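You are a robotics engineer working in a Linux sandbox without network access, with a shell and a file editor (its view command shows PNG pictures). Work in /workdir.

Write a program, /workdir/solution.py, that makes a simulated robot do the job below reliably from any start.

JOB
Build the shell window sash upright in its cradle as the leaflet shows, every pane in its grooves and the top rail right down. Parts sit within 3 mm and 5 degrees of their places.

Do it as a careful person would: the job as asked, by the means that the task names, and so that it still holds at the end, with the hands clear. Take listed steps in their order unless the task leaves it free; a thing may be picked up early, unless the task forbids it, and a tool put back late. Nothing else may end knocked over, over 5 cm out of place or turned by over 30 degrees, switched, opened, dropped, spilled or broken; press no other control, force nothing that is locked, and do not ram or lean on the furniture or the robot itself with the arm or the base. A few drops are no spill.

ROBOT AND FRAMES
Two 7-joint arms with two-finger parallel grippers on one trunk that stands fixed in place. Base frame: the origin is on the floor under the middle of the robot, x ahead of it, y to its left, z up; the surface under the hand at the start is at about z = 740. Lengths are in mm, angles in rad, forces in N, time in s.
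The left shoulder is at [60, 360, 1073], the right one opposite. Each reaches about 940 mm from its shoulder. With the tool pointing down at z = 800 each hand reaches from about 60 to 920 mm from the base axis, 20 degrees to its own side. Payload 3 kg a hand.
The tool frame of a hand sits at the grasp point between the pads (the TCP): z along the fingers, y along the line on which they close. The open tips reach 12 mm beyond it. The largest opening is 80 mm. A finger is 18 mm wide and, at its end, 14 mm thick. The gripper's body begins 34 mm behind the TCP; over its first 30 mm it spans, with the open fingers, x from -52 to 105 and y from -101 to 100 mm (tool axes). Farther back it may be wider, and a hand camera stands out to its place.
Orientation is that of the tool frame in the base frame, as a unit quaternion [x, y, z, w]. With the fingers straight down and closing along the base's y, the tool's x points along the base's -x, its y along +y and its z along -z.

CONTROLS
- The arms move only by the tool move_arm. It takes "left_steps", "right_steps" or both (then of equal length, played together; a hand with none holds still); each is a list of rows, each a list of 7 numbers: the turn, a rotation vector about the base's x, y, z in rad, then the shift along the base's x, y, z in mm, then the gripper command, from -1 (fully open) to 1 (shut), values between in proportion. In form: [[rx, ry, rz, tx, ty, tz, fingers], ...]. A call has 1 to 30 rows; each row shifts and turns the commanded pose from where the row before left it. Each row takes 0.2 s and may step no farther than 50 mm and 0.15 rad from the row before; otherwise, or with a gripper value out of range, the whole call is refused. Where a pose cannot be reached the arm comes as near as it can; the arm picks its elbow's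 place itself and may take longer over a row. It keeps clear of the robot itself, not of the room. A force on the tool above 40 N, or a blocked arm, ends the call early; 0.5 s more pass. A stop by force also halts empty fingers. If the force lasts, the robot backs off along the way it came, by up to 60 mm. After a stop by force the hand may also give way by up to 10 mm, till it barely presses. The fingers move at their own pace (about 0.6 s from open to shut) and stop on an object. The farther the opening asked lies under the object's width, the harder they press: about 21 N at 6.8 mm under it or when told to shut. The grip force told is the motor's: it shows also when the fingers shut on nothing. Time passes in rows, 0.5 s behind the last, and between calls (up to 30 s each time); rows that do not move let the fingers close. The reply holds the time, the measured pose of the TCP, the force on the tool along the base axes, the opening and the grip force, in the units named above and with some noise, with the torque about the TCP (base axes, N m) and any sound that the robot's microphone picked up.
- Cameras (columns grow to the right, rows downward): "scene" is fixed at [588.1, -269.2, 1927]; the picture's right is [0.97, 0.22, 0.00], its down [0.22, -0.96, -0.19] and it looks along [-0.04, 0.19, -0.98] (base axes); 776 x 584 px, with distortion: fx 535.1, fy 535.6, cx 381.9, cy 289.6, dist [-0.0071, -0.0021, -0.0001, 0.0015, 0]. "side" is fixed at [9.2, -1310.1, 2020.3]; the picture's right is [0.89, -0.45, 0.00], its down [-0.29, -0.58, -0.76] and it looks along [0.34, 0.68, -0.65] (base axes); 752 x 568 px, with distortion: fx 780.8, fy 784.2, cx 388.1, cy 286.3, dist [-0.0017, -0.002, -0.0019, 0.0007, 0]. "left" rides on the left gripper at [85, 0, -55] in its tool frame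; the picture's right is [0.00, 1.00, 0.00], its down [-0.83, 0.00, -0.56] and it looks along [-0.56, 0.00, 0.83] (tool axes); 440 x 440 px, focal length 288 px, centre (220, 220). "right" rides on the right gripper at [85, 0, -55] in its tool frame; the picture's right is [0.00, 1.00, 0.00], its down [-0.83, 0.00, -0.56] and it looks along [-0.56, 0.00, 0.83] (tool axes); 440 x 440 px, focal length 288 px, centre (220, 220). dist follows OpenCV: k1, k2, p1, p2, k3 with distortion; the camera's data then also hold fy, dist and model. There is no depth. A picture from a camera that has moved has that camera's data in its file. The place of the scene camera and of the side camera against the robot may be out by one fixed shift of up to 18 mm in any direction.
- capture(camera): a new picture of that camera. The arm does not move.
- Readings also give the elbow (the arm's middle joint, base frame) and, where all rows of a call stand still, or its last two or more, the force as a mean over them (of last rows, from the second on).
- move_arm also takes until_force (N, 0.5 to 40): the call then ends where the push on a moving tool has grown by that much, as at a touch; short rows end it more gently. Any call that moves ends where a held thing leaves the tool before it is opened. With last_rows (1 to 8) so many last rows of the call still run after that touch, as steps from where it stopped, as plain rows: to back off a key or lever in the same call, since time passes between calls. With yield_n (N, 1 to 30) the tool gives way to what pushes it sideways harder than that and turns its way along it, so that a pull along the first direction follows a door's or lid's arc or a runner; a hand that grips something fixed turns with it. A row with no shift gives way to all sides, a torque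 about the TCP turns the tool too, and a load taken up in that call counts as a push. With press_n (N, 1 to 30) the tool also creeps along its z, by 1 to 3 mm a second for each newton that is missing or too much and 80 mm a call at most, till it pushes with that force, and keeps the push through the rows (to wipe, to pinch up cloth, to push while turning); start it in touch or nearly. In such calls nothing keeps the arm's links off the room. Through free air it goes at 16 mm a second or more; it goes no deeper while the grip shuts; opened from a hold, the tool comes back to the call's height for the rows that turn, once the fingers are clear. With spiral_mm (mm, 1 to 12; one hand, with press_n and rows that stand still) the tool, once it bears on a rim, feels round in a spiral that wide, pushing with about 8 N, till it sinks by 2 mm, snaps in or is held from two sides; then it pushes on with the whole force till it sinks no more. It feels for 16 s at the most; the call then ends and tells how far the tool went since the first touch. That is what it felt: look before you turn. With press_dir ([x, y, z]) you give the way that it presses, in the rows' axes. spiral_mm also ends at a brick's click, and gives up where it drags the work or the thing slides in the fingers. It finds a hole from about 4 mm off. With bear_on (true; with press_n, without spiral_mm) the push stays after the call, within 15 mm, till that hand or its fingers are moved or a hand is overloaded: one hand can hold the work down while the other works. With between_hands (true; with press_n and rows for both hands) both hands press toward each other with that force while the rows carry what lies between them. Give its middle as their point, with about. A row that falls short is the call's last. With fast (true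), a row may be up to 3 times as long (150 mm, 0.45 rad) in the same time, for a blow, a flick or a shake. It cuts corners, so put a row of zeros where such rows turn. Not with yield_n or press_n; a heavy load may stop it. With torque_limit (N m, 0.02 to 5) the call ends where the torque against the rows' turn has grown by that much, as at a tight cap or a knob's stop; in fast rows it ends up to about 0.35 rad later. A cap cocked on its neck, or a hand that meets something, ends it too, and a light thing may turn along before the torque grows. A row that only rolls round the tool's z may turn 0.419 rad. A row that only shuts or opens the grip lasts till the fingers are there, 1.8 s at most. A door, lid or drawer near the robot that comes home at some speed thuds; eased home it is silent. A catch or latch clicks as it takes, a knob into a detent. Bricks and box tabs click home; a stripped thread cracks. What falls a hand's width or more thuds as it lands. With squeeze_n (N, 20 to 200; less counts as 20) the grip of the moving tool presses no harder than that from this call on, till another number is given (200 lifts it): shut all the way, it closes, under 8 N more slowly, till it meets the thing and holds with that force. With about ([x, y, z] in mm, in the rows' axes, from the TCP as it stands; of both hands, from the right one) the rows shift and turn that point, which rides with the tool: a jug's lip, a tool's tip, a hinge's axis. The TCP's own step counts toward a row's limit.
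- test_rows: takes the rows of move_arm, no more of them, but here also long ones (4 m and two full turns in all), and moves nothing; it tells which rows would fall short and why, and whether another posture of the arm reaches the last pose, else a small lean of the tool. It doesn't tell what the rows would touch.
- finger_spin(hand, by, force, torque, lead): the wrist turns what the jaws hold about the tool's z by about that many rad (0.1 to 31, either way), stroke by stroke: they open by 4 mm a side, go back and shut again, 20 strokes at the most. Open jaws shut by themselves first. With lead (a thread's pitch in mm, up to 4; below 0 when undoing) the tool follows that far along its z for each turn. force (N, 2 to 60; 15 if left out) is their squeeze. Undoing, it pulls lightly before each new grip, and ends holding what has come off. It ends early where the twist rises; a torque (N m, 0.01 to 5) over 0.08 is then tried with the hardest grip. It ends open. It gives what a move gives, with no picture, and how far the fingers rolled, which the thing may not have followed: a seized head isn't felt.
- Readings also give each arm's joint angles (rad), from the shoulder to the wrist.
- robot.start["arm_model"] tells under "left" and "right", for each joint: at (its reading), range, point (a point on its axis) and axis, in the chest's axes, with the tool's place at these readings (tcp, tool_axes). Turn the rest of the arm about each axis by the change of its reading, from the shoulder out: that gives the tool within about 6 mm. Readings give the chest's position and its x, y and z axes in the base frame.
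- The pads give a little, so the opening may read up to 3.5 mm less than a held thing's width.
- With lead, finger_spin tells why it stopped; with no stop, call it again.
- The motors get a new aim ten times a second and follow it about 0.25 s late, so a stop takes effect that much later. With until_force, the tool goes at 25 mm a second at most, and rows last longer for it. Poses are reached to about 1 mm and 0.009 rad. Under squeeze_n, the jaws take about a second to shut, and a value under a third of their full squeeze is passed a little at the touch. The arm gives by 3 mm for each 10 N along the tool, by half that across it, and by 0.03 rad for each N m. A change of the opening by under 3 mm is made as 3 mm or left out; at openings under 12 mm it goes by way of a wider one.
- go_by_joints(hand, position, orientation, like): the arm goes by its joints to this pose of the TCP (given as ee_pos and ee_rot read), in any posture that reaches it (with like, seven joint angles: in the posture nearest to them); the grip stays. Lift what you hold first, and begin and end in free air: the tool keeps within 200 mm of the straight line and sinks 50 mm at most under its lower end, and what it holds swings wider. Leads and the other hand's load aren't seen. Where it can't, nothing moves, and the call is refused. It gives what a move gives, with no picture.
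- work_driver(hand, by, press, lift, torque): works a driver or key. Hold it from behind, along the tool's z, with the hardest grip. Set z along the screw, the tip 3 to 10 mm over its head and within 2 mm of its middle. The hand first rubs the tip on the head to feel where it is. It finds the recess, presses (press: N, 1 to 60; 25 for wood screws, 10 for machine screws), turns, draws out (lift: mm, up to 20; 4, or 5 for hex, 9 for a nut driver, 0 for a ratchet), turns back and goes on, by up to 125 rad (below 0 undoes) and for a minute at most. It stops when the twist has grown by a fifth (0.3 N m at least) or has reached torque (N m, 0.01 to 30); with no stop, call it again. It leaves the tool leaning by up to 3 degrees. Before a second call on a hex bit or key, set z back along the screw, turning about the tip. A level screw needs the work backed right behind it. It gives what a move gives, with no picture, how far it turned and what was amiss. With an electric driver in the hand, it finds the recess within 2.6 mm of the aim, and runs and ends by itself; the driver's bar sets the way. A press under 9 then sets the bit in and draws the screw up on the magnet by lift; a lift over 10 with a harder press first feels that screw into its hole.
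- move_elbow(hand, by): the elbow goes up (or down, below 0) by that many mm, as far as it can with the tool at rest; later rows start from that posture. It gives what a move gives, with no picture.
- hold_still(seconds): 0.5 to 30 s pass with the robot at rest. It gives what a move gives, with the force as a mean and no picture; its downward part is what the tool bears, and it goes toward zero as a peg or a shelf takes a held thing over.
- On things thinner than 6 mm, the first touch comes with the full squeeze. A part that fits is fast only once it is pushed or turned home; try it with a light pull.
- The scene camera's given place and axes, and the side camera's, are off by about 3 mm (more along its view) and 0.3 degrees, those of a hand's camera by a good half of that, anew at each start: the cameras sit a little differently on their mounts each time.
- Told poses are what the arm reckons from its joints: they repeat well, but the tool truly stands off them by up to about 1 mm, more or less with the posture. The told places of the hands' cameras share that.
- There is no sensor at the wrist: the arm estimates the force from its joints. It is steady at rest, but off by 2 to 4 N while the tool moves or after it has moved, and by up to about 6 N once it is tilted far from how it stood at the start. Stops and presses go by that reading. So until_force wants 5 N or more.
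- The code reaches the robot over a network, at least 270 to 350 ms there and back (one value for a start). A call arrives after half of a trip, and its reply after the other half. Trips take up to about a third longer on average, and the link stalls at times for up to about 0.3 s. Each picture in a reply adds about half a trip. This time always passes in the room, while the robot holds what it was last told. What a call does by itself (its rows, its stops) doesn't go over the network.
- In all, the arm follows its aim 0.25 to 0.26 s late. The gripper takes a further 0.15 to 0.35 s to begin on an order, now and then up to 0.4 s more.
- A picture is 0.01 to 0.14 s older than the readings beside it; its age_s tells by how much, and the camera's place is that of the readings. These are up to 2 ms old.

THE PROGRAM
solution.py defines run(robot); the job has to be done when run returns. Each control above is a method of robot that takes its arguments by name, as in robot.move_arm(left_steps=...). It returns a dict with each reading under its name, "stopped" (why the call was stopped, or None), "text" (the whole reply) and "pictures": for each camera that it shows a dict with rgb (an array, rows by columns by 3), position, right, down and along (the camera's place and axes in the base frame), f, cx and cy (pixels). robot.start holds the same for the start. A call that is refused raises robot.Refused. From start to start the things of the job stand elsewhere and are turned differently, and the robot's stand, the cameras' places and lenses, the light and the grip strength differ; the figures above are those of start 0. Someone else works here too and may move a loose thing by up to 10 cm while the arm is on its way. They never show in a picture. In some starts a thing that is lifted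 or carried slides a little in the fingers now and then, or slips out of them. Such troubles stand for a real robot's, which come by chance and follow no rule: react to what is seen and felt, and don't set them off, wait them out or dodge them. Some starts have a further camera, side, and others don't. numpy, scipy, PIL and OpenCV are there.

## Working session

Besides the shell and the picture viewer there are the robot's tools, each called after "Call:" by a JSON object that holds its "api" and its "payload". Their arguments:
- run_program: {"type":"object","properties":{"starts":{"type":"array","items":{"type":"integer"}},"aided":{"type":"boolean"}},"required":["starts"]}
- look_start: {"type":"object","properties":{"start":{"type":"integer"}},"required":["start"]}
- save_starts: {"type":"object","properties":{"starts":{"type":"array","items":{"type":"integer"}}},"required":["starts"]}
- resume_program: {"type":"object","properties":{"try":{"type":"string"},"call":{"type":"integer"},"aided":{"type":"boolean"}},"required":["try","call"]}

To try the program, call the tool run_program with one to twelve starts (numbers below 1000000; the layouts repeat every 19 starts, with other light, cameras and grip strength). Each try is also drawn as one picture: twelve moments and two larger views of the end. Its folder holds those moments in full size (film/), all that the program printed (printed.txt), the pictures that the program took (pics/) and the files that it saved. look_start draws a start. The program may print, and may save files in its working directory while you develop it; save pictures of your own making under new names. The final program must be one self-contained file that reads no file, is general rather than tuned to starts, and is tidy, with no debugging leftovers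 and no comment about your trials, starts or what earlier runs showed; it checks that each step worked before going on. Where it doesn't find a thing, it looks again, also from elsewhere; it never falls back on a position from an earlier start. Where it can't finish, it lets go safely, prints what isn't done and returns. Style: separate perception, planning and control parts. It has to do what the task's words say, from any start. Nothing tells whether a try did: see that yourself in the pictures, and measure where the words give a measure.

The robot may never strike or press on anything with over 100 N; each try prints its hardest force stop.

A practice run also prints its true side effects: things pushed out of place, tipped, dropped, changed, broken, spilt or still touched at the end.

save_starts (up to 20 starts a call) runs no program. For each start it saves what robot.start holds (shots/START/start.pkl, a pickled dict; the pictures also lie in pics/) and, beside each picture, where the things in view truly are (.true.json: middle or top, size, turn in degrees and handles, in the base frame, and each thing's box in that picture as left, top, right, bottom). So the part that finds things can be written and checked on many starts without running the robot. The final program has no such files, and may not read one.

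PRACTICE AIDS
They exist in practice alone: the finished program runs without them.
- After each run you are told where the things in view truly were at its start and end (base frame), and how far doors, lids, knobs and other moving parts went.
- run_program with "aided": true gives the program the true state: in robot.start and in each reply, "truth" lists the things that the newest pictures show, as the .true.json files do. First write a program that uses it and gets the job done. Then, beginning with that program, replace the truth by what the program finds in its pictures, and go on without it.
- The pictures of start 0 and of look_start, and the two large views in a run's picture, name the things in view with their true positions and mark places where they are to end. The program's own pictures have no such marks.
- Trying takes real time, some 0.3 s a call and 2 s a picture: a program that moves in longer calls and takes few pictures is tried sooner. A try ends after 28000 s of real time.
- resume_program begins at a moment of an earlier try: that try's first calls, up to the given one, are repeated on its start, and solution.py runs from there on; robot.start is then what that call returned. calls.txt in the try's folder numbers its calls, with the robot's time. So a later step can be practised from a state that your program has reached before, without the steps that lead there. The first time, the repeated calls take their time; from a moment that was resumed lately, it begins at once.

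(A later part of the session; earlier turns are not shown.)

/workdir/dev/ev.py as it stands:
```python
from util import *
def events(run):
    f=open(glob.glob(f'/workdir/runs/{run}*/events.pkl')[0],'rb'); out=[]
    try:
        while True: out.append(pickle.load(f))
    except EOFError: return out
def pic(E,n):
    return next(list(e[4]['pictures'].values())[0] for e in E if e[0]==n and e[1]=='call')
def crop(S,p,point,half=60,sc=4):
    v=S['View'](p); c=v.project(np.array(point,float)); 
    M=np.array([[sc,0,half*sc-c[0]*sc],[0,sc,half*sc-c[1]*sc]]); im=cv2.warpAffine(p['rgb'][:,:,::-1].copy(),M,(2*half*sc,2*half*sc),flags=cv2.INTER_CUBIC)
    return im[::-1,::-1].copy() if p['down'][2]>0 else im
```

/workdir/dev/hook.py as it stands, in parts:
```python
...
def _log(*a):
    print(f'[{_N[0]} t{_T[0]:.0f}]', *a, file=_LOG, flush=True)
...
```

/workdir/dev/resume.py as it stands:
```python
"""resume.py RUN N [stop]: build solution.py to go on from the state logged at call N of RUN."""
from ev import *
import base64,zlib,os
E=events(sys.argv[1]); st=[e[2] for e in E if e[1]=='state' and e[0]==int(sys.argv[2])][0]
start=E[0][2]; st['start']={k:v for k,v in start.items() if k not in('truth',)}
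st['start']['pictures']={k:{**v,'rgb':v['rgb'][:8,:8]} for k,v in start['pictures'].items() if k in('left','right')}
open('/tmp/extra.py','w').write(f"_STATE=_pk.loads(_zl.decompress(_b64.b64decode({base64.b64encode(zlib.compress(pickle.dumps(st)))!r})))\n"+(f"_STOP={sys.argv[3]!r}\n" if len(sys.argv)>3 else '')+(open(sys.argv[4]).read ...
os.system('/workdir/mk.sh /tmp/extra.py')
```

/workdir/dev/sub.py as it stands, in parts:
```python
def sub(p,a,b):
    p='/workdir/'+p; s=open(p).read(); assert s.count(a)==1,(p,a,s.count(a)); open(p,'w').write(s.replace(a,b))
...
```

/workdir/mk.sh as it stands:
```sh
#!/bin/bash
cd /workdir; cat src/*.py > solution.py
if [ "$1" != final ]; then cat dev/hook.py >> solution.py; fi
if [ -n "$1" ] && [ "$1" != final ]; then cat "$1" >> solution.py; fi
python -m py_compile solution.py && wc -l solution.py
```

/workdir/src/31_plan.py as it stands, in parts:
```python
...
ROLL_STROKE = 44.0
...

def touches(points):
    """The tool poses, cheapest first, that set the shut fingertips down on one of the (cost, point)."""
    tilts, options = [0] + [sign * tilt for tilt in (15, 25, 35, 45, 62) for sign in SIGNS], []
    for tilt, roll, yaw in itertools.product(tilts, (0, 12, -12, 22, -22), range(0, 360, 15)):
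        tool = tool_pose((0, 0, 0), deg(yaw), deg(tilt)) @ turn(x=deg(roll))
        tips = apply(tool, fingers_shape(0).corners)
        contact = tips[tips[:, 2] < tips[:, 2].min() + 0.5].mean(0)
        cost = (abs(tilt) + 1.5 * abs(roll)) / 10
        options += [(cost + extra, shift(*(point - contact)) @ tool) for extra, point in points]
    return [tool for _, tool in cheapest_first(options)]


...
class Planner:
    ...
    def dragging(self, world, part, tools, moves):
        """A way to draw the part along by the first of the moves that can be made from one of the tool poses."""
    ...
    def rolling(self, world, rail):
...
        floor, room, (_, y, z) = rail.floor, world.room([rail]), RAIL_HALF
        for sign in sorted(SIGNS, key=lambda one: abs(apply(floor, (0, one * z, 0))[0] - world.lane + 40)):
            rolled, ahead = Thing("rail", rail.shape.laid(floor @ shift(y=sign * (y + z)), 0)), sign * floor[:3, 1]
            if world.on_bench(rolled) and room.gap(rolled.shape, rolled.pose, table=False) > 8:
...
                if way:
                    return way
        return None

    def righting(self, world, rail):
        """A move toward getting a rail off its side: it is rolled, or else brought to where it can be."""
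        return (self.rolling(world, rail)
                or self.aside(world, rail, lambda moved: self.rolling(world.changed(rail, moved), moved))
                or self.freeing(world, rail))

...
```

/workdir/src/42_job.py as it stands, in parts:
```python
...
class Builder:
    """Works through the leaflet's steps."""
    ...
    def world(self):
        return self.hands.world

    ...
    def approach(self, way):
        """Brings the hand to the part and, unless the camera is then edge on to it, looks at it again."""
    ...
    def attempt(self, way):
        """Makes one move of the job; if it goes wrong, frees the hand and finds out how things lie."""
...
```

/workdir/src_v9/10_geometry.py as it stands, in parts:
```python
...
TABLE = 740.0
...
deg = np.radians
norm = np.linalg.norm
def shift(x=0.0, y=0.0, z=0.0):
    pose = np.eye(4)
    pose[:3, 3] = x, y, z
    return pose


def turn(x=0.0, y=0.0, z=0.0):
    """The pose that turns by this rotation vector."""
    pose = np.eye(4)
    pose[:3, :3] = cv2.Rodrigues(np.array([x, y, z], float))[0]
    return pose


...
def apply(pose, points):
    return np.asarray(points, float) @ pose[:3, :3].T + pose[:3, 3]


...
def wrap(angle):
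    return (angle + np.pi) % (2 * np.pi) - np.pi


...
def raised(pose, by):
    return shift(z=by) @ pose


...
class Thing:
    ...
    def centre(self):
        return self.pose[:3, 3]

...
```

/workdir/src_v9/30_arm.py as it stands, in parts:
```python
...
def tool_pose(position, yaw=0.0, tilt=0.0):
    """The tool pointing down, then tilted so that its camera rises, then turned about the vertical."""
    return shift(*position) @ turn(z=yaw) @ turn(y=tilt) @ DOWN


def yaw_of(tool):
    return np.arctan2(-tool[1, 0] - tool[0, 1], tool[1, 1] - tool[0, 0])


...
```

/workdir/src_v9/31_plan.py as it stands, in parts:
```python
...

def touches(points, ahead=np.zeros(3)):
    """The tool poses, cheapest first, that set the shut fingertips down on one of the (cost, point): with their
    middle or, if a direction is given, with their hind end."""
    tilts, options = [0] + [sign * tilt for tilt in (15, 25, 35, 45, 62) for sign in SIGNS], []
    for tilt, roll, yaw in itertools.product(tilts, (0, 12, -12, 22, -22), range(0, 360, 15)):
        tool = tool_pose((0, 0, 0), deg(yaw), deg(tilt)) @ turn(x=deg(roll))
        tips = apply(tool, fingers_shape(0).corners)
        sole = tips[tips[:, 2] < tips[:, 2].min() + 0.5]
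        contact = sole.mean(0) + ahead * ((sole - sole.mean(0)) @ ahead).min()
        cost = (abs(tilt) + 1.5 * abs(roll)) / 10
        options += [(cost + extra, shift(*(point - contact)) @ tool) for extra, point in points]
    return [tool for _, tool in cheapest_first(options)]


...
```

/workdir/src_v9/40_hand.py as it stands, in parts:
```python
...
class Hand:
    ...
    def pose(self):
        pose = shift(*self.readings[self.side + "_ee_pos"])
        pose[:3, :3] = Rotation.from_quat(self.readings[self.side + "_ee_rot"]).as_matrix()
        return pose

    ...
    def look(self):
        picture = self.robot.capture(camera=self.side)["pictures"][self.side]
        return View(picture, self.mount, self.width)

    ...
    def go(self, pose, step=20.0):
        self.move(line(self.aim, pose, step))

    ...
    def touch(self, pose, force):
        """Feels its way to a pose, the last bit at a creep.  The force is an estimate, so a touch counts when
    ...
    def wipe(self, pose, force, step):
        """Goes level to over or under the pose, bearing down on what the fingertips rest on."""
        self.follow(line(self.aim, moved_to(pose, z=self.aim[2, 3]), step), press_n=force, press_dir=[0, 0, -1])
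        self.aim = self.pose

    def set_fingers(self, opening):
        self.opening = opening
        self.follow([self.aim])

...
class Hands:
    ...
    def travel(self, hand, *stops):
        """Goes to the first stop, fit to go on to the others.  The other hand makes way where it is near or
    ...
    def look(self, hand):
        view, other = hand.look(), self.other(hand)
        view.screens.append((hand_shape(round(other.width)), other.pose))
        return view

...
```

```bash
cd /workdir/dev; grep -n 'touches(' ../src/*.py; cat > e.py <<'EOF'
from sub import *
sub('src/31_plan.py', '''def touches(points, ahead=np.zeros(3)):
    """The tool poses, cheapest first, that set the shut fingertips down on one of the (cost, point): with their
    middle or, if a direction is given, with their hind end."""
''', '''def touches(points):
    """The tool poses, cheapest first, that set the shut fingertips down on one of the (cost, point)."""
''')
sub('src/31_plan.py', '''        sole = tips[tips[:, 2] < tips[:, 2].min() + 0.5]
        contact = sole.mean(0) + ahead * ((sole - sole.mean(0)) @ ahead).min()
''', '''        contact = tips[tips[:, 2] < tips[:, 2].min() + 0.5].mean(0)
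''')
sub('src/31_plan.py', '''        """A way to roll a rail over by a quarter turn, by drawing its top across near the leading edge."""
''', '''        """A way to roll a rail over by a quarter turn, by drawing its top across.  So that it does not skid, the
        fingertips lean: they bear on the leading edge at first, and on the middle of the top once it has tipped."""
''')
sub('src/31_plan.py', '''                points = [(abs(x) / 40, apply(floor, (x, sign * z / 2, 2 * y))) for x in (0, 50, -50, 110, -110)]
                way = self.dragging(world, rail, touches(points, ahead), [(*(ROLL_STROKE * ahead[:2]), 0)])
''', '''                edge = floor @ shift(0, sign * z, 2 * y) @ turn(x=-sign * deg(12))
                tools = [edge @ tool_pose((x, -7 * sign, 12), deg(yaw))
                         for x in (0, 50, -50, 110, -110) for yaw in (90, -90)]
                way = self.dragging(world, rail, tools, [(*(ROLL_STROKE * ahead[:2]), 0)])
''')
EOF
python e.py; cat > /tmp/x.py <<'EOF'
def _rail_truth():
    near = [x for x in (_TRUTH[0] or []) if 'rail' in x['name'] and x['centre'][0] < 600]
    return near and {k: v for k, v in near[0].items() if k not in ('name', 'box', 'size')}
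def _b(self):
    rail = min((p for p in self.world.loose if p.kind == 'rail'), key=lambda p: norm(p.centre[:2] - (457, -65)))
    way = self.planner.righting(self.world, rail)
    _log('before', rail.centre, way.take[:3, 3], way.take[:3, 2] * 100)
    self.attempt(way)
    rail = min((p for p in self.world.loose if p.kind == 'rail'), key=lambda p: norm(p.centre[:2] - (457, -65)))
    _log('RESULT real', rail.centre, rail.on_its_side, _rail_truth())
    hand = self.hands[way.side]
    hand.opening = 0
    self.hands.travel(hand, raised(way.take, 70), way.take)
    hand.look()
    todo = [(12, 16, 1.5), (12, 16, 2.5), (12, 16, 1.5), (12, 16, 2.5), (12, 16, 1.5), (12, 16, 2.5)]
    for n in range(13):
        if not todo: break
        t = _rail_truth(); c = np.array(t['centre']); top = t['foot_top_z'][1]
        side = top < 767
        beta, d, step = todo.pop(0) if side else (15, 14, 2.5)
        half = 14 if side else 13
        floor = shift(c[0], c[1], TABLE) @ turn(z=deg(t['yaw']))
        sign = np.sign(floor[0, 1]) * (-1 if c[0] > 440 else 1)
        takes = [floor @ shift(0, sign * half, top - TABLE) @ turn(x=-sign * deg(beta)) @ shift(0, -sign * (d - 9), 12) @ tool_pose((0, 0, 0), y) for y in (np.pi / 2, -np.pi / 2)]
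        take = min(takes, key=lambda one: abs(wrap(yaw_of(one) - yaw_of(hand.aim))))
        hand.go(raised(take, 40)); hand.go(raised(take, 15))
        hand.touch(raised(take, -3), 7)
        h = (hand.pose - take)[2, 3]
        hand.wipe(shift(*(sign * 44 * floor[:3, 1])) @ take, 10, step)
        p = hand.pose[:3, 3]
        hand.go(raised(hand.aim, 60))
        hand.look()
        _log('RESULT', (beta, d, step), 'sign', sign, f'h {h:.1f}', t, '->', _rail_truth(), p)
    raise _Done
Builder.build = _b
EOF
python resume.py 044_start143 64 NOSTOP /tmp/x.py
```

```text
../src/31_plan.py:150:def touches(points, ahead=np.zeros(3)):
../src/31_plan.py:404:        return self.dragging(world, part, touches(points), filter(suits, moves))
../src/31_plan.py:413:                way = self.dragging(world, rail, touches(points, ahead), [(*(ROLL_STROKE * ahead[:2]), 0)])
../src/31_plan.py:444:        return self.dragging(world, pane, touches(points), moves)
../src/31_plan.py:505:        for tool, side in itertools.product(touches([(0, point)]), SIDES[::1 if point[1] > 0 else -1]):
2536 solution.py
```

Call:
{"api": "resume_program", "payload": {"try": "044_start143", "call": 64, "aided": true}}

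```text
start 143: the program ran to its end; ended at 324 s after 61 calls; force stops 1, the hardest at 40 N; side effects: none; picture: runs/049_start143/film.png
truly, at the start (base frame, mm): sash rail middle [522.0, -65.0, 754.0], turned -76.0 degrees; sash rail middle [740.0, -56.0, 754.0], turned -84.0 degrees; sash stile middle [415.0, -345.0, 753.0], turned -81.0 degrees; sash mullion middle [685.0, -411.0, 748.0], turned -88.0 degrees; sash mullion middle [744.0, -415.0, 748.0], turned -92.0 degrees; sash mullion middle [899.0, -354.0, 748.0], turned -5.0 degrees; sash stile middle [559.0, -412.0, 753.0], turned -105.0 degrees; shell pane middle [659.0, 310.0, 779.0], turned -90.0 degrees; shell pane middle [659.0, 222.0, 779.0], turned -90.0 degrees; shell pane middle [715.0, 310.0, 779.0], turned -90.0 degrees; shell pane middle [715.0, 222.0, 779.0], turned -90.0 degrees; shell pane middle [771.0, 310.0, 779.0], turned -90.0 degrees; shell pane middle [771.0, 222.0, 779.0], turned -90.0 degrees; shell pane middle [827.0, 311.0, 779.0], turned -90.0 degrees; shell pane middle [827.0, 223.0, 779.0], turned -90.0 degrees; short bar middle [745.0, -261.0, 747.0], turned -175.0 degrees
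truly, at the end (base frame, mm):
```

```bash
cd /workdir; grep -v 'until_force\|feel\|stock' runs/049_start143/log.txt | cut -c1-300 | head -40
```

```text
[64 t0]  fit camera_mount sash v1 0.00/0.00/0.00/0 [0. 0. 0.] [0. 0. 0.] 
[64 t0]  fit camera_mount sash v1 0.00/0.00/0.00/0 [0. 0. 0.] [0. 0. 0.] 
[64 t0] before [457.  -65.2 753. ] [447.4 -65.2 779.2] [ 20.8  -0.  -97.8]
[64 t0] == drag rail to [413.  -65.2 753. ] left from [457.  -65.2 753. ] tilt 12 cost 0.0 lift 0.0 open 30 cpu 1 wall 2
[68 t199]  fit find_again rail v1 0.92/0.76/0.65/840 [ 0.1  0.8 -0. ] [-0.   0.  -0.3]  truth-fit [-0.1 -2.6  0. ]
[69 t201]  fingers 0.0 24.4
[78 t224]  fit check_rack sash v1 1.00/0.93/0.71/12 [ 0. -1. -0.] [ 0. -0.  0.] 
[80 t230]  fit inspect rail v1 0.99/0.95/0.78/528 [-0.2  0.6  0.4] [-0. -0.  0.]  truth-fit [ 0.6  0.8 -0.4]
[80 t230] RESULT real [455.4 -67.8 753. ] True {'centre': [456.0, -67.0, 753.0], 'yaw': -90.0, 'tilt': 90, 'foot_top_z': [740.0, 766.0]}
[90 t256] RESULT (12, 16, 1.5) sign -1.0 h -0.3 {'centre': [456.0, -67.0, 753.0], 'yaw': -90.0, 'tilt': 90, 'foot_top_z': [740.0, 766.0]} -> {'centre': [457.0, -68.0, 753.0], 'yaw': -90.0, 'tilt': 90, 'foot_top_z': [740.0, 766.0]} [405.8 -66.8 753.4]
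[97 t269] RESULT (12, 16, 2.5) sign -1.0 h -0.5 {'centre': [457.0, -68.0, 753.0], 'yaw': -90.0, 'tilt': 90, 'foot_top_z': [740.0, 766.0]} -> {'centre': [458.0, -68.0, 753.0], 'yaw': -90.0, 'tilt': 90, 'foot_top_z': [740.0, 766.0]} [403.3 -67.6 755.9]
[102 t281] move_arm {'press_n': 10, 'press_dir': [0, 0, -1]} stopped in row 23 (left hand): the force on the tool passed its limit at 40 N (the readings are from after the
[104 t282] RESULT (12, 16, 1.5) sign -1.0 h -0.2 {'centre': [458.0, -68.0, 753.0], 'yaw': -90.0, 'tilt': 90, 'foot_top_z': [740.0, 766.0]} -> {'centre': [456.0, -69.0, 753.0], 'yaw': -90.0, 'tilt': 90, 'foot_top_z': [740.0, 766.0]} [417.9 -68.  753.4]
[111 t295] RESULT (12, 16, 2.5) sign -1.0 h -0.2 {'centre': [456.0, -69.0, 753.0], 'yaw': -90.0, 'tilt': 90, 'foot_top_z': [740.0, 766.0]} -> {'centre': [456.0, -69.0, 753.0], 'yaw': -90.0, 'tilt': 90, 'foot_top_z': [740.0, 766.0]} [405.3 -69.3 753.5]
[118 t310] RESULT (12, 16, 1.5) sign -1.0 h -0.4 {'centre': [456.0, -69.0, 753.0], 'yaw': -90.0, 'tilt': 90, 'foot_top_z': [740.0, 766.0]} -> {'centre': [457.0, -69.0, 753.0], 'yaw': -90.0, 'tilt': 90, 'foot_top_z': [740.0, 766.0]} [406.9 -68.6 753.4]
[125 t323] RESULT (12, 16, 2.5) sign -1.0 h -0.6 {'centre': [457.0, -69.0, 753.0], 'yaw': -90.0, 'tilt': 90, 'foot_top_z': [740.0, 766.0]} -> {'centre': [458.0, -69.0, 753.0], 'yaw': -90.0, 'tilt': 90, 'foot_top_z': [740.0, 766.0]} [403.2 -68.6 754.4]
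[125 t323] end wall 359
```

```bash
cd /workdir/dev; cat > /tmp/x.py <<'EOF'
def _rail_truth():
    near = [x for x in (_TRUTH[0] or []) if 'rail' in x['name'] and x['centre'][0] < 600]
    return near and {k: v for k, v in near[0].items() if k not in ('name', 'box', 'size')}
def _b(self):
    rail = min((p for p in self.world.loose if p.kind == 'rail'), key=lambda p: norm(p.centre[:2] - (457, -65)))
    way = self.planner.righting(self.world, rail)
    hand = self.hands[way.side]
    self.approach(way)
    hand.set_fingers(0)
    todo = [(15, 17, 27, 8), (15, 17, 29, 8), (15, 17, 25, 8), (15, 17, 31, 8), (15, 17, 28, 6), (15, 17, 33, 6), (15, 15, 27, 8)]
    for n in range(15):
        if not todo: break
        t = _rail_truth(); c = np.array(t['centre']); top = t['foot_top_z'][1]
        side = top < 767
        beta, d, stroke, force = todo.pop(0) if side else (15, 16, 27, 8)
        half = 14 if side else 13
        floor = shift(c[0], c[1], TABLE) @ turn(z=deg(t['yaw']))
        sign = np.sign(floor[0, 1]) * (-1 if c[0] > 440 else 1)
        takes = [floor @ shift(0, sign * half, top - TABLE) @ turn(x=-sign * deg(beta)) @ shift(0, -sign * (d - 9), 12) @ tool_pose((0, 0, 0), y) for y in (np.pi / 2, -np.pi / 2)]
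        take = min(takes, key=lambda one: abs(wrap(yaw_of(one) - yaw_of(hand.aim))))
        hand.go(raised(take, 40)); hand.go(raised(take, 15))
        hand.touch(raised(take, -3), 7)
        h = (hand.pose - take)[:3, 3]
        hand.wipe(shift(*(sign * stroke * floor[:3, 1])) @ take, force, 2.5)
        p = (hand.pose - take)[:3, 3]
        mid = _rail_truth()
        hand.go(raised(hand.aim, 60))
        hand.look()
        _log('RESULT', (beta, d, stroke, force), 'sign', sign, h, t['centre'], t['tilt'], '->', p, mid and (mid['centre'], mid['tilt']), '->', _rail_truth())
    raise _Done
Builder.build = _b
EOF
python resume.py 044_start143 64 NOSTOP /tmp/x.py
```

```text
2532 solution.py
```

Call:
{"api": "resume_program", "payload": {"try": "044_start143", "call": 64, "aided": true}}

```text
start 143: the program ran to its end; ended at 294 s after 61 calls; force stops 0; side effects: none; picture: runs/050_start143/film.png
truly, at the start (base frame, mm): sash rail middle [522.0, -65.0, 754.0], turned -76.0 degrees; sash rail middle [740.0, -56.0, 754.0], turned -84.0 degrees; sash stile middle [415.0, -345.0, 753.0], turned -81.0 degrees; sash mullion middle [685.0, -411.0, 748.0], turned -88.0 degrees; sash mullion middle [744.0, -415.0, 748.0], turned -92.0 degrees; sash mullion middle [899.0, -354.0, 748.0], turned -5.0 degrees; sash stile middle [559.0, -412.0, 753.0], turned -105.0 degrees; shell pane middle [659.0, 310.0, 779.0], turned -90.0 degrees; shell pane middle [659.0, 222.0, 779.0], turned -90.0 degrees; shell pane middle [715.0, 310.0, 779.0], turned -90.0 degrees; shell pane middle [715.0, 222.0, 779.0], turned -90.0 degrees; shell pane middle [771.0, 310.0, 779.0], turned -90.0 degrees; shell pane middle [771.0, 222.0, 779.0], turned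 -90.0 degrees; shell pane middle [827.0, 311.0, 779.0], turned -90.0 degrees; shell pane middle [827.0, 223.0, 779.0], turned -90.0 degrees; short bar middle [745.0, -261.0, 747.0], turned -175.0 degrees
truly, at the end (base frame, mm): sash rail middle [633.0, -100.0, 769.0], turned -90.0 degrees; sash rail middle [454.0, -72.0, 753.0], turned -90.0 degrees; sash stile middle [415.0, -345.0, 753.0], turned -81.0 degrees; sash mullion middle [685.0, -411.0, 748.0], turned -88.0 degrees; sash mullion middle [744.0, -415.0, 748.0], turned -92.0 degrees; sash mullion middle [899.0, -354.0, 748.0], turned -5.0 degrees; sash stile middle [559.0, -412.0, 753.0], turned -105.0 degrees; shell pane middle [659.0, 310.0, 779.0], turned -90.0 degrees; shell pane middle [659.0, 222.0, 779.0], turned -90.0 degrees; shell pane middle [715.0, 310.0, 779.0], turned -90.0 degrees; shell pane middle [715.0, 222.0, 779.0], turned -90.0 degrees; shell pane middle [771.0, 310.0, 779.0], turned -90.0 degrees; shell pane middle [771.0, 222.0, 779.0], turned -90.0 degrees; shell pane middle [827.0, 311.0, 779.0], turned -90.0 degrees; shell pane middle [827.0, 223.0, 779.0], turned -90.0 degrees; short bar middle [745.0, -261.0, 747.0], turned -175.0 degrees
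```

```bash
cd /workdir; grep -v 'until_force\|feel\|stock' runs/050_start143/log.txt | cut -c1-300 | head -40
```

```text
[64 t0]  fit camera_mount sash v1 0.00/0.00/0.00/0 [0. 0. 0.] [0. 0. 0.] 
[64 t0]  fit camera_mount sash v1 0.00/0.00/0.00/0 [0. 0. 0.] [0. 0. 0.] 
[68 t199]  fit find_again rail v1 0.94/0.88/0.66/841 [ 0.  -0.   0.1] [-0.   0.  -0.3]  truth-fit [-0.  -1.8 -0.1]
[69 t201]  fingers 0.0 24.1
[76 t212] RESULT (15, 17, 27, 8) sign -1.0 [ 0.3 -0.1  0. ] [457.0, -67.0, 753.0] 90 -> [-27.    0.   -4.3] ([458.0, -67.0, 753.0], 90) -> {'centre': [458.0, -67.0, 753.0], 'yaw': -90.0, 'tilt': 90, 'foot_top_z': [740.0, 766.0]}
[83 t223] RESULT (15, 17, 29, 8) sign -1.0 [0.3 0.1 0. ] [458.0, -67.0, 753.0] 90 -> [-29.6   0.6 -13.4] ([458.0, -68.0, 753.0], 90) -> {'centre': [458.0, -68.0, 753.0], 'yaw': -90.0, 'tilt': 90, 'foot_top_z': [740.0, 766.0]}
[90 t234] RESULT (15, 17, 25, 8) sign -1.0 [-0.   0.1 -0.3] [458.0, -68.0, 753.0] 90 -> [-24.3  -0.5  -6.5] ([456.0, -69.0, 753.0], 90) -> {'centre': [456.0, -69.0, 753.0], 'yaw': -90.0, 'tilt': 90, 'foot_top_z': [740.0, 766.0]}
[97 t246] RESULT (15, 17, 31, 8) sign -1.0 [-0.3  0.3 -0.4] [456.0, -69.0, 753.0] 90 -> [-31.4   0.   -6.1] ([439.0, -70.0, 759.0], 148) -> {'centre': [429.0, -70.0, 754.0], 'yaw': -90.0, 'tilt': 180, 'foot_top_z': [740.0, 768.0]}
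[104 t257] RESULT (15, 16, 27, 8) sign 1.0 [-0.  -0.3 -0.6] [429.0, -70.0, 754.0] 180 -> [26.3 -0.8 -6.2] ([444.0, -71.0, 759.0], 126) -> {'centre': [453.0, -71.0, 753.0], 'yaw': -90.0, 'tilt': 90, 'foot_top_z': [740.0, 766.0]}
[111 t270] RESULT (15, 17, 28, 6) sign -1.0 [-0.  -0.3  0. ] [453.0, -71.0, 753.0] 90 -> [-28.3   0.4  -4.8] ([454.0, -71.0, 753.0], 90) -> {'centre': [454.0, -71.0, 753.0], 'yaw': -90.0, 'tilt': 90, 'foot_top_z': [740.0, 766.0]}
[118 t282] RESULT (15, 17, 33, 6) sign -1.0 [ 0.1  0.  -0.2] [454.0, -71.0, 753.0] 90 -> [-33.2   0.8 -10.5] ([454.0, -71.0, 753.0], 90) -> {'centre': [454.0, -71.0, 753.0], 'yaw': -90.0, 'tilt': 90, 'foot_top_z': [740.0, 766.0]}
[125 t293] RESULT (15, 15, 27, 8) sign -1.0 [-0.1 -0.3 -0.2] [454.0, -71.0, 753.0] 90 -> [-26.9   0.1  -8.7] ([454.0, -72.0, 753.0], 90) -> {'centre': [454.0, -72.0, 753.0], 'yaw': -90.0, 'tilt': 90, 'foot_top_z': [740.0, 766.0]}
[125 t293] end wall 228
```

```bash
cd /workdir; for f in runs/0[2-4]*/log.txt; do n=$(grep -c 'drag rail' $f); s=$(grep -c 'rail slipped' $f); r=$(grep -c 'rail\[[^]]*\]p0r\(-\)\?90' $f); [ "$n$s$r" != 000 ] && echo "$f drags $n slips $s onside $r"; done; sed -n 170,300p src/10_geometry.py
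```

```text
runs/024_start70/log.txt drags 0 slips 1 onside 0
runs/029_start75/log.txt drags 0 slips 1 onside 0
runs/032_start87/log.txt drags 1 slips 1 onside 3
runs/033_start87/log.txt drags 7 slips 0 onside 3
runs/034_start87/log.txt drags 14 slips 0 onside 14
runs/035_start87/log.txt drags 2 slips 0 onside 1
runs/037_start108/log.txt drags 0 slips 1 onside 0
runs/037_start99/log.txt drags 0 slips 1 onside 0
runs/040_start106/log.txt drags 0 slips 1 onside 0
runs/041_start111/log.txt drags 0 slips 1 onside 0
runs/041_start113/log.txt drags 1 slips 1 onside 0
runs/041_start119/log.txt drags 0 slips 1 onside 0
runs/042_start127/log.txt drags 0 slips 2 onside 0
runs/042_start134/log.txt drags 0 slips 2 onside 0
runs/044_start143/log.txt drags 15 slips 1 onside 19
runs/045_start143/log.txt drags 4 slips 0 onside 4
runs/049_start143/log.txt drags 1 slips 0 onside 1
        hidden = np.zeros(len(points), bool)
        rays = points - eye
        for planes in self.planes:
            height = planes[:, :3] @ eye + planes[:, 3] + 0.08
            slope = rays @ planes[:, :3].T
            slope[np.abs(slope) < 1e-9] = 1e-9
            meet = -height / slope
            enter = np.where(slope < 0, meet, 0).max(1)
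            leave = np.where(slope > 0, meet, 1).min(1)
            hidden |= np.maximum(enter, 0) < np.minimum(leave, 1)
        return hidden


# A wooden part's frame: x along it, y across its grooves, z out of a grooved face.
RAIL_HALF = (176.0, 13.0, 14.0)
UPRIGHT_HALF = 93.5
SHOULDER = 66.4
PANE_HALF = 33.0
SLOTS = (-157.0, -76.0, 0.0, 76.0, 157.0)


def rail_shape(mullion=76.0, stile=157.0, short=4.7, long=9.7, across=6.1, mouth=2.55):
    x, y, z = RAIL_HALF
    stops = [short, mullion - short, mullion + short, stile - long, stile + long, x]
    edges = [((0, y, z), (x, y, z)), ((x, y, 0), (x, y, z)), ((x, mouth, z), (x, y, z))]
    edges += [((a, mouth, z), (b, mouth, z)) for a, b in zip(stops[::2], stops[1::2])]
    edges += [((a, across, z), (b, across, z)) for a, b in zip([0] + stops[1:-1:2], stops[::2])]
    edges += [((a, mouth, z), (a, across, z)) for a in stops[:-1]]
    return Shape([box(x, y, z)], mirrored(edges, "xyz"), 1.5)


def upright_shape(y, z, tenon_z, grooves, tenon_y=6.05, taper=6.0, lead=2.4, groove=1.6, flare=3.7):
    neck, tip_y, tip_z = UPRIGHT_HALF - taper, tenon_y - lead, tenon_z - lead
    edges = chain([(0, y, z), (SHOULDER, y, z), (SHOULDER, y, 0)])
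    edges += chain([(SHOULDER, tenon_y, tenon_z), (neck, tenon_y, tenon_z), (UPRIGHT_HALF, tip_y, tip_z)])
    edges += chain([(UPRIGHT_HALF, 0, tip_z), (UPRIGHT_HALF, tip_y, tip_z), (UPRIGHT_HALF, tip_y, 0)])
    grooved = chain([(0, groove, z), (SHOULDER - 7, groove, z), (SHOULDER, flare, z), (SHOULDER, y, z)])
    plain = [((SHOULDER, 0, -z), (SHOULDER, y, -z))]
    faces = mirrored(grooved, "xyz") if grooves == 2 else mirrored(grooved + plain, "xy")
    core = np.vstack([box(neck, tenon_y, tenon_z), box(UPRIGHT_HALF, tip_y, tip_z)])
    return Shape([box(SHOULDER, y, z), core], mirrored(edges, "xyz") + faces)


def bar_shape(x=29.7, y=10.0, z=7.0, mouth=2.6):
    edges = chain([(0, y, z), (x, y, z), (x, y, 0)]) + chain([(0, mouth, z), (x, mouth, z), (x, y, z)])
    return Shape([box(x, y, z), box(32.6, 1.0, 3.5)], mirrored(edges, "xyz"), 0.9)


def pane_shape(half, y=0.0, clip=1.6):
    """A pane's frame: x and z along its edges, y out of its face.  Only from close by does it show two outlines."""
    outline = np.array([(0, y, half), (half - clip, y, half), (half, y, half - clip), (half, y, 0)])
    return Shape([np.vstack(mirrored([outline + (0, 0.05, 0)], "xyz"))], mirrored(chain(outline), "xyz" if y else "xz"))


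def cradle_shape(x=198.5, y=42.5, floor=15.0, top=35.0, stop=176.6, cheek=115.4, gap=13.3, outer=30.0, lead=3.0):
    """The cradle's frame: on the table under its middle, x along it."""
    edges = chain([(0, y, floor), (x, y, floor), (x, 0, floor)]) + chain([(0, y, 0), (x, y, 0), (x, 0, 0)])
    edges += [((x, y, 0), (x, y, floor))]
    edges += chain([(x, 0, top), (x, outer, top), (stop + lead, outer, top), (stop + lead, 0, top)])
    edges += rectangle((cheek, stop), (gap + lead, outer), top)
    edges += chain([(x, outer, top), (x, outer, floor), (cheek, outer, floor), (cheek, outer, top)])
    edges += chain([(cheek, outer, floor), (cheek, gap, floor), (cheek, gap, top - 5), (stop, gap, top - 5)])
    cheeks = np.vstack([corners((cheek, stop), (gap, outer), (floor, top - 5)),
                        corners((cheek, stop), (gap + lead, outer), (top,))])
    ends = np.vstack([corners((stop, x), (-outer, outer), (floor, top - 5)),
                      corners((stop + lead, x), (-outer, outer), (top,))])
    solids = [corners((-x, x), (-y, y), (0, floor))] + mirrored([cheeks], "xy") + mirrored([ends], "x")
    return Shape(solids, mirrored(edges, "xy"), 1.5)


def rack_shape(x=91.0, y=106.5, top=22.3):
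    """The rack's frame: on the table under its middle, x along its slots."""
    spans = (-x, x), (-y, y), (0, top)
    return Shape([corners(*spans)], box_edges(*spans), 2.0)


def leaflet_shape(y=210.0, foot=195.0, lean=149.0, low=9.0, top=268.0):
    """The leaflet's frame: on the table under the middle of its lower edge, x away from the robot."""
    board = [(0, -y, low), (0, y, low), (lean, y, top), (lean, -y, top)]
    solids = [np.vstack([board, np.add(board, (4, 0, -2))]), corners((0, foot), (-y, y), (0, 4))]
    return Shape(solids, ring(board), 4.0)


SHAPES = {
    "rail": rail_shape(),
    "stile": upright_shape(13.0, 13.0, 9.7, grooves=1),
    "mullion": upright_shape(10.0, 8.0, 4.7, grooves=2),
    "bar": bar_shape(),
    "pane": pane_shape(PANE_HALF + 0.3),
    "cradle": cradle_shape(),
    "rack": rack_shape(),
    "leaflet": leaflet_shape(),
    "margin": Shape([corners((-900, -600), (-380, 330), (0, 50))]),
}
TABLE_END = Shape([box(0.01, 0.01, 0.01)], [((-110, 0, 0), (110, 0, 0))], 3.0)
PANE_CLOSE_UP = pane_shape(PANE_HALF - 0.2, 0.6)
PANE_IN_GLARE = pane_shape(PANE_HALF + 1.3)  # a bright thing looks larger than it is
RACK_SLOTS = [shift(x, y, 6.0 + PANE_HALF) for x in (-44, 44) for y in (-84, -28, 28, 84)]


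class Thing:
    """A part or a fixture, where it is believed to be."""

    def __init__(self, kind, pose):
        self.kind, self.shape, self.pose = kind, SHAPES[kind], pose

    @property
    def centre(self):
        return self.pose[:3, 3]

    @property
    def top(self):
        return apply(self.pose, self.shape.corners)[:, 2].max()

    @property
    def floor(self):
        """The frame that a lying part rests on: under its middle, x along it, y level."""
        frame = moved_to(spot_of(self.pose) @ turn(y=-np.arcsin(self.pose[2, 0])), *self.centre)
        return frame @ shift(z=apply(inverse(frame) @ self.pose, self.shape.corners)[:, 2].min())

    @property
    def flat(self):
        """The nearest pose in which the part lies flat on the table."""
        return self.shape.laid(spot_of(self.pose), np.round(roll_of(self.pose) / deg(90)) * deg(90))

    @property
    def lies_flat(self):
        return self.shape.apart(self.pose, self.flat) < 2.5

    @property
    def on_its_side(self):
```

```bash
cd /workdir; cat src/41_eyes.py; sed -n 300,420p src/10_geometry.py; cat dev/t6.py | head -40
```

```text
# =============================================================================
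# Control: looking
# =============================================================================

STOCK = ["rail"] * 2 + ["stile"] * 2 + ["mullion"] * 3 + ["bar"] * 4 + ["pane"] * 8
OVERVIEW = {"right": [(480, -60), (790, -60), (790, -460), (480, -460)], "left": [(480, 330), (790, 330)]}
FROM_ABOVE = [(450, 0, 10), (450, 0, 20), (450, 0, 30)]
ASLANT = [(distance, yaw, slope) for distance in (430, 500) for slope in (25, 35) for yaw in (40, -40, 20, -20)]
FROM_THE_FRONT = sorted(itertools.product((320, 350, 390, 440), (0, 8, 15, 22, 30, 42, 55), (70, 63, 77, 55)),
                        key=lambda stance: (stance[0] - 320) / 60 + stance[1] / 12 + abs(stance[2] - 70) / 14)


class Lookout:
    """Takes the pictures that keep the belief about the world true."""

    def __init__(self, hands):
        self.hands = hands

    @property
    def world(self):
        return self.hands.world

    def overview(self, stances):
        views = []
        for side, targets in OVERVIEW.items():
            hand = self.hands[side]
            self.hands.park(self.hands.other(hand))
            views += [self.hands.look_at(hand, (x, y, TABLE), stances) for x, y in targets]
        return [view for view in views if view]

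    def survey(self):
        """Finds the fixtures and the parts."""
        views = []
        for stances in (FROM_ABOVE, ASLANT):
            views += self.overview(stances)
            fixtures = find_fixtures(views)
            if len(fixtures) == 3:
                fixtures["margin"] = Thing("margin", fixtures["cradle"].pose)
                panes = [Thing("pane", fixtures["rack"].pose @ slot) for slot in RACK_SLOTS]
                self.hands.world = World(fixtures, panes)
                self.take_stock(views, stances is ASLANT)
                if not self.missing():
                    return
        if self.world is None:
            raise Setback("the cradle, the rack or the leaflet was not found")

    def missing(self):
        """The kinds of the parts whose whereabouts are unknown."""
        kinds = list(STOCK)
        for part in self.world.things() + [hand.part for hand in self.hands if hand.part]:
            if part.kind in kinds:
                kinds.remove(part.kind)
        return kinds

    def find_again(self, hand, part):
        """Looks at a loose part from the hand that is over it.  Tells whether it is there."""
        world, views = self.world, [self.hands.look(hand)]
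        if part.racked:
            fit = fit_rack(world.rack.pose, world.slots, PANE_CLOSE_UP, views, (), 7)
            if fit.clarity > CLEAR_RACK:
                world.move_rack(fit.pose)
            return fit.clarity > CLEAR_RACK
        fit = refit(part, views, screens_of(world.things(), part), 2.5)
        if fit.good(0.6):
            part.pose = fit.pose
        else:
            world.loose.remove(part)
        return fit.good(0.6)

    def check_rack(self, views):
        """Looks for the rack if the views show that it is not where it was."""
        world = self.world
        others = world.things([world.rack] + world.panes)
        fit = fit_rack(world.rack.pose, world.slots, SHAPES["pane"], views, screens_of(others), 0)
        if fit.count > 100 and fit.clarity < CLEAR_RACK + 0.1:
            fit = max(fit, find_rack(views, world.slots, others, heading(world.rack.pose)), key=lambda one: one.clarity)
        if fit.count > 100 and fit.clarity > CLEAR_RACK:
            world.move_rack(fit.pose)

    def take_stock(self, views, heaped=False):
        """Strikes off the lying parts that are not where they were, and looks for all that are missing:
        on the table and, if they may be heaped, on top of other things."""
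        world = self.world
        self.check_rack(views)
        for part in [part for part in world.loose if not part.racked]:
            fit = refit(part, views, screens_of(world.things(), part), 2.5)
            if fit.good(0.6, 30):
                part.pose = fit.pose
            elif fit.count >= 30:
                world.loose.remove(part)
        for level in (17, 32, 48) if heaped else (17,):
            if set(self.missing()) - {"pane"}:
                self.enter(find_wood(views, self.missing(), world.things(), level))
        if "pane" in self.missing():
            self.find_end()
            self.enter(find_panes(views, self.missing().count("pane"), world.things(), world.end))
        world.settle()

    def enter(self, found):
        """Takes finds into the world; those that are faint or lie oddly only if a closer look bears them out."""
        self.world.loose += found
        for part, support in found.items():
            if (support < 0.75 or not part.lies_flat or part.on_its_side) and not self.inspect(part):
                self.world.loose.remove(part)

    def inspect(self, part):
        """Looks at a find from close by.  Tells whether it is there."""
        sideways = part.kind == "stile" and part.on_its_side
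        yaws = np.degrees(sorted(wrap(heading(part.pose) + deg([90, -90, 60, -60, 120, -120, 30, -30])), key=abs))
        stances = list(itertools.product((260, 340), yaws, (45, 35) if sideways or part.racked else (20, 35, 5)))
        others = self.world.things([part])
        for hand in sorted(self.hands, key=lambda one: -OUTWARD[one.side] * part.centre[1]):
            self.hands.park(self.hands.other(hand))
            view = self.hands.look_at(hand, part.centre, stances)
            fit = (fit_in_slot if part.racked else refit)(part, [view] if view else [], screens_of(others), 4.0)
            if fit.good(0.75) and (not part.fallen or is_fallen_pane(fit.pose, [view], others, self.world.end)):
                part.pose = fit.pose
                pose = turned_to_groove(part, view, screens_of(others)) if sideways else fit.pose
                if pose is not None:
                    part.pose = pose
                    return True
        return False

    def find_end(self):
        """Finds the table's left end, if that is not known yet."""
        world, hand = self.world, self.hands["left"]
        for stances in (FROM_ABOVE, ASLANT):
            if world.end == np.inf:
                view = self.hands.look_at(hand, world.cradle.centre + (-230, 560, 0), stances)
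                if view:
                    world.end = find_table_end(view, world.cradle.centre + (-270, 300, 0), screens_of(world.things()))

    def look_round(self, point):
        """Takes stock of what lies round a point.  Returns the views."""
        hand = self.hands["left" if point[1] > 0 else "right"]
        self.hands.park(self.hands.other(hand))
        views = [self.hands.look_at(hand, (*point[:2], TABLE), [(400, 0, 10)] + FROM_ABOVE + ASLANT)]
        views = [view for view in views if view]
        self.take_stock(views)
        return views

    def look_everywhere(self, views):
        """Adds to the views till no part is missing."""
        for stances in (FROM_ABOVE, ASLANT):
            if self.missing():
                views = views + self.overview(stances)
                self.take_stock(views, stances is ASLANT)

    def search(self, point):
        self.look_everywhere(self.look_round(point))

    def align(self, view):
        """Sets a view right against what stands of the sash.  Tells whether that worked."""
        world = self.world
        members = [(part.shape, place.pose) for place, part in world.built.items() if part.kind != "pane"]
        screens = [part for part in world.built.values() if part.kind == "pane"] + [world.cradle] * bool(members)
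        held = [(hand.part.shape, hand.pose @ hand.in_hand) for hand in self.hands if hand.part]
        sash = Shape.joined(members or [(world.cradle.shape, np.eye(4))])
        return align_view(view, sash, world.cradle.pose, screens_of(screens) + held)

    def watch(self, hand, place, skip=0):
        """A picture of a place from the front."""
        target = self.world.goal(place)[:3, 3] + (0, 0, 0.5 * place.rise - 30 * (place.kind in ("stile", "mullion")))
        stances = [(distance, -OUTWARD[hand.side] * yaw, slope)
                   for distance, yaw, slope in FROM_THE_FRONT if yaw >= skip]
        view = self.hands.look_at(hand, target, stances)
        if view:
            self.align(view)
        return view

    def second_look(self, hand, first):
        """The view again while the held part is a little aside, reckoned as if the camera had moved instead.
        Each of the two becomes the other's backdrop."""
        aim, pose = hand.aim, hand.pose
        hand.go(shift(0, 12 * OUTWARD[hand.side], 14) @ aim)
        second = self.hands.other(hand).look()
        second.move(pose @ inverse(hand.pose) @ first.pose @ inverse(second.pose))
        second.screens.append((hand_shape(round(hand.width)), pose))
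        first.backdrop, second.backdrop = second.smooth, first.smooth
        hand.go(aim)
        return second

    def locate_held(self, hand, place, attempt):
        """Where the held part is against the sash, as a pose in the tool frame; None if it is not made out."""
        outside = self.watch(self.hands.other(hand), place, 22 * (attempt % 3 == 2))
        own, told, part = self.hands.look(hand), hand.pose, hand.part
        aligned = self.align(own)
        views = [outside] if outside else []
        if part.kind != "pane" and (aligned or not views):
            views.append(own)
        if not views:
            return hand.in_hand
        guess, screens, enough = own.tool @ hand.in_hand, screens_of(self.world.things()), 0.55
        fit = fit_held(part, guess, own.tool, views, screens)
        if part.kind == "pane" and (not fit.good(0.65, 20) or part.shape.apart(fit.pose, guess) > 3):
            fit, enough = fit_held(part, guess, own.tool, [outside, self.second_look(hand, outside)], screens), 0.35
        if fit.good(enough + 0.2, 20):
            hand.in_hand = inverse(own.tool) @ fit.pose
        return inverse(told) @ fit.pose if fit.good(enough, 20) else None

    def height(self, hand, place):
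        """How far a built part stands above its place; None if the hand's camera can't find it there."""
        heights, from_the_front = [], (hand.pose @ CAMERA_IN_TOOL)[2, 2] > -0.65
        for skip in (None, 22, 0) if from_the_front else (0, 22):
            view = self.hands.look(hand) if skip is None else self.watch(hand, place, skip)
            if view and (skip is not None or self.align(view)):
                height = height_above(self.world.built[place], place.entry + 4, view, self.world.things())
                heights += [] if height is None else [height]
            if len(heights) == 2 or min(heights, default=np.inf) < place.play:
                break
        return min(heights, default=None)
    def on_its_side(self):
        return abs(self.flat[2, 2]) < 0.5

    @property
    def racked(self):
        """Whether it is a pane that stands upright, as it only does in a slot."""
        return self.kind == "pane" and abs(self.pose[2, 1]) < 0.1

    @property
    def fallen(self):
        return self.kind == "pane" and not self.racked

    @property
    def perched(self):
        """Whether it is a pane that lies level on top of something."""
        return self.kind == "pane" and abs(self.pose[2, 1]) > 0.997 and self.centre[2] > TABLE + 10


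def facing_out(pane):
    """A fallen pane's pose with its z toward the edge to take it by: the highest, or else the leftmost."""
    return max((pane @ turn(y=deg(by)) for by in (0, 90, 180, 270)), key=lambda pose: pose[2, 2] + 0.3 * pose[1, 2])


def screens_of(things, but=None):
    return [(thing.shape, thing.pose) for thing in things if thing is not but]


def finger_solids(opening):
    """Both fingers in the tool frame, a little oversized."""
    inner = opening / 2
    tip = np.vstack([corners((-9.5, 9.5), (inner, inner + 14), (-5.5, 10)),
                     corners((-7.5, 7.5), (inner, inner + 14), (12.2,))])
    stem = np.vstack([corners((-10, 10), (inner + 6, inner + 14), (-5,)),
                      corners((-11, 11), (inner + 12, inner + 27), (-16, -36))])
    root = corners((-11, 11), (inner, inner + 27), (-21, -36))
    return mirrored([tip, stem, root], "y")


@functools.lru_cache(maxsize=None)
def fingers_shape(opening):
    return Shape(finger_solids(opening))


@functools.lru_cache(maxsize=None)
def hand_shape(opening):
    """The gripper with its fingers, its camera and the wrist behind it, in the tool frame."""
    body = np.vstack([corners((-22, 22), (-101, 101), (-34,)), corners((-33, 33), (-103, 103), (-90, -100))])
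    plug = corners((-53, -27), (-17, 17), (-76, -37))
    camera = [(x, y, z) for x, z in ((73, -61), (97, -45), (113, -66), (88, -81)) for y in (-15, 15)]
    bracket = [(x, y, z) for x, z in ((85, -64), (90, -78), (30, -97), (30, -84)) for y in (-12, 12)]
    flange = corners((-35, 35), (-92, 102), (-100, -152))
    return Shape(finger_solids(opening) + [body, plug, camera, bracket, flange, column(54, (-100, -292))])

from ev import *
import time
S=load_src(); globals().update(S); np.set_printoptions(precision=1,suppress=True)
def world_at(run,n):
    E=events(run); st=[e[2] for e in E if e[1]=='state' and e[0]==n][0]
    w=World({k:Thing(k,p) for k,p in st['fixtures'].items()},[Thing(*x) for x in st['loose']],end=st['end']); steps=leaflet_steps()
    for s in steps:
        for p in s:
            if p.name in st['built']: w.built[p]=Thing(p.kind,w.goal(p))
    return E,st,w,steps,Planner({h:Arm(E[0][2],h) for h in SIDES})
def show(way): return way and (way.part.kind,'drag' if way.drags else 'carry',way.side,way.take[:3,3],way.take[:3,2],way.goal[:3,3])
if __name__=='__main__':
    E,st,w,steps,pl=world_at('032_start87',381); r=w.loose[0]; r.pose=r.shape.laid(moved_to(spot_of(r.pose),494,-23),deg(90))
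    t=time.time(); print(show(pl.next_way(w,steps[6])),time.time()-t)
    E,st,w,steps,pl=world_at('032_start95',342); pane=[p for p in w.loose if p.kind=='pane'][0]; w.loose.remove(pane)
    for n in (345,352):
        v=View(pic(E,n),st['hands']['left'][0],80.); ps=find_panes([v],1,w.things(),w.end); print(n,[(p.centre,p.pose[:3,1].round(2),s) for p,s in ps.items()])
    w.loose+=list(ps); t=time.time(); print(show(pl.next_way(w,steps[5][-1:])),time.time()-t)
```

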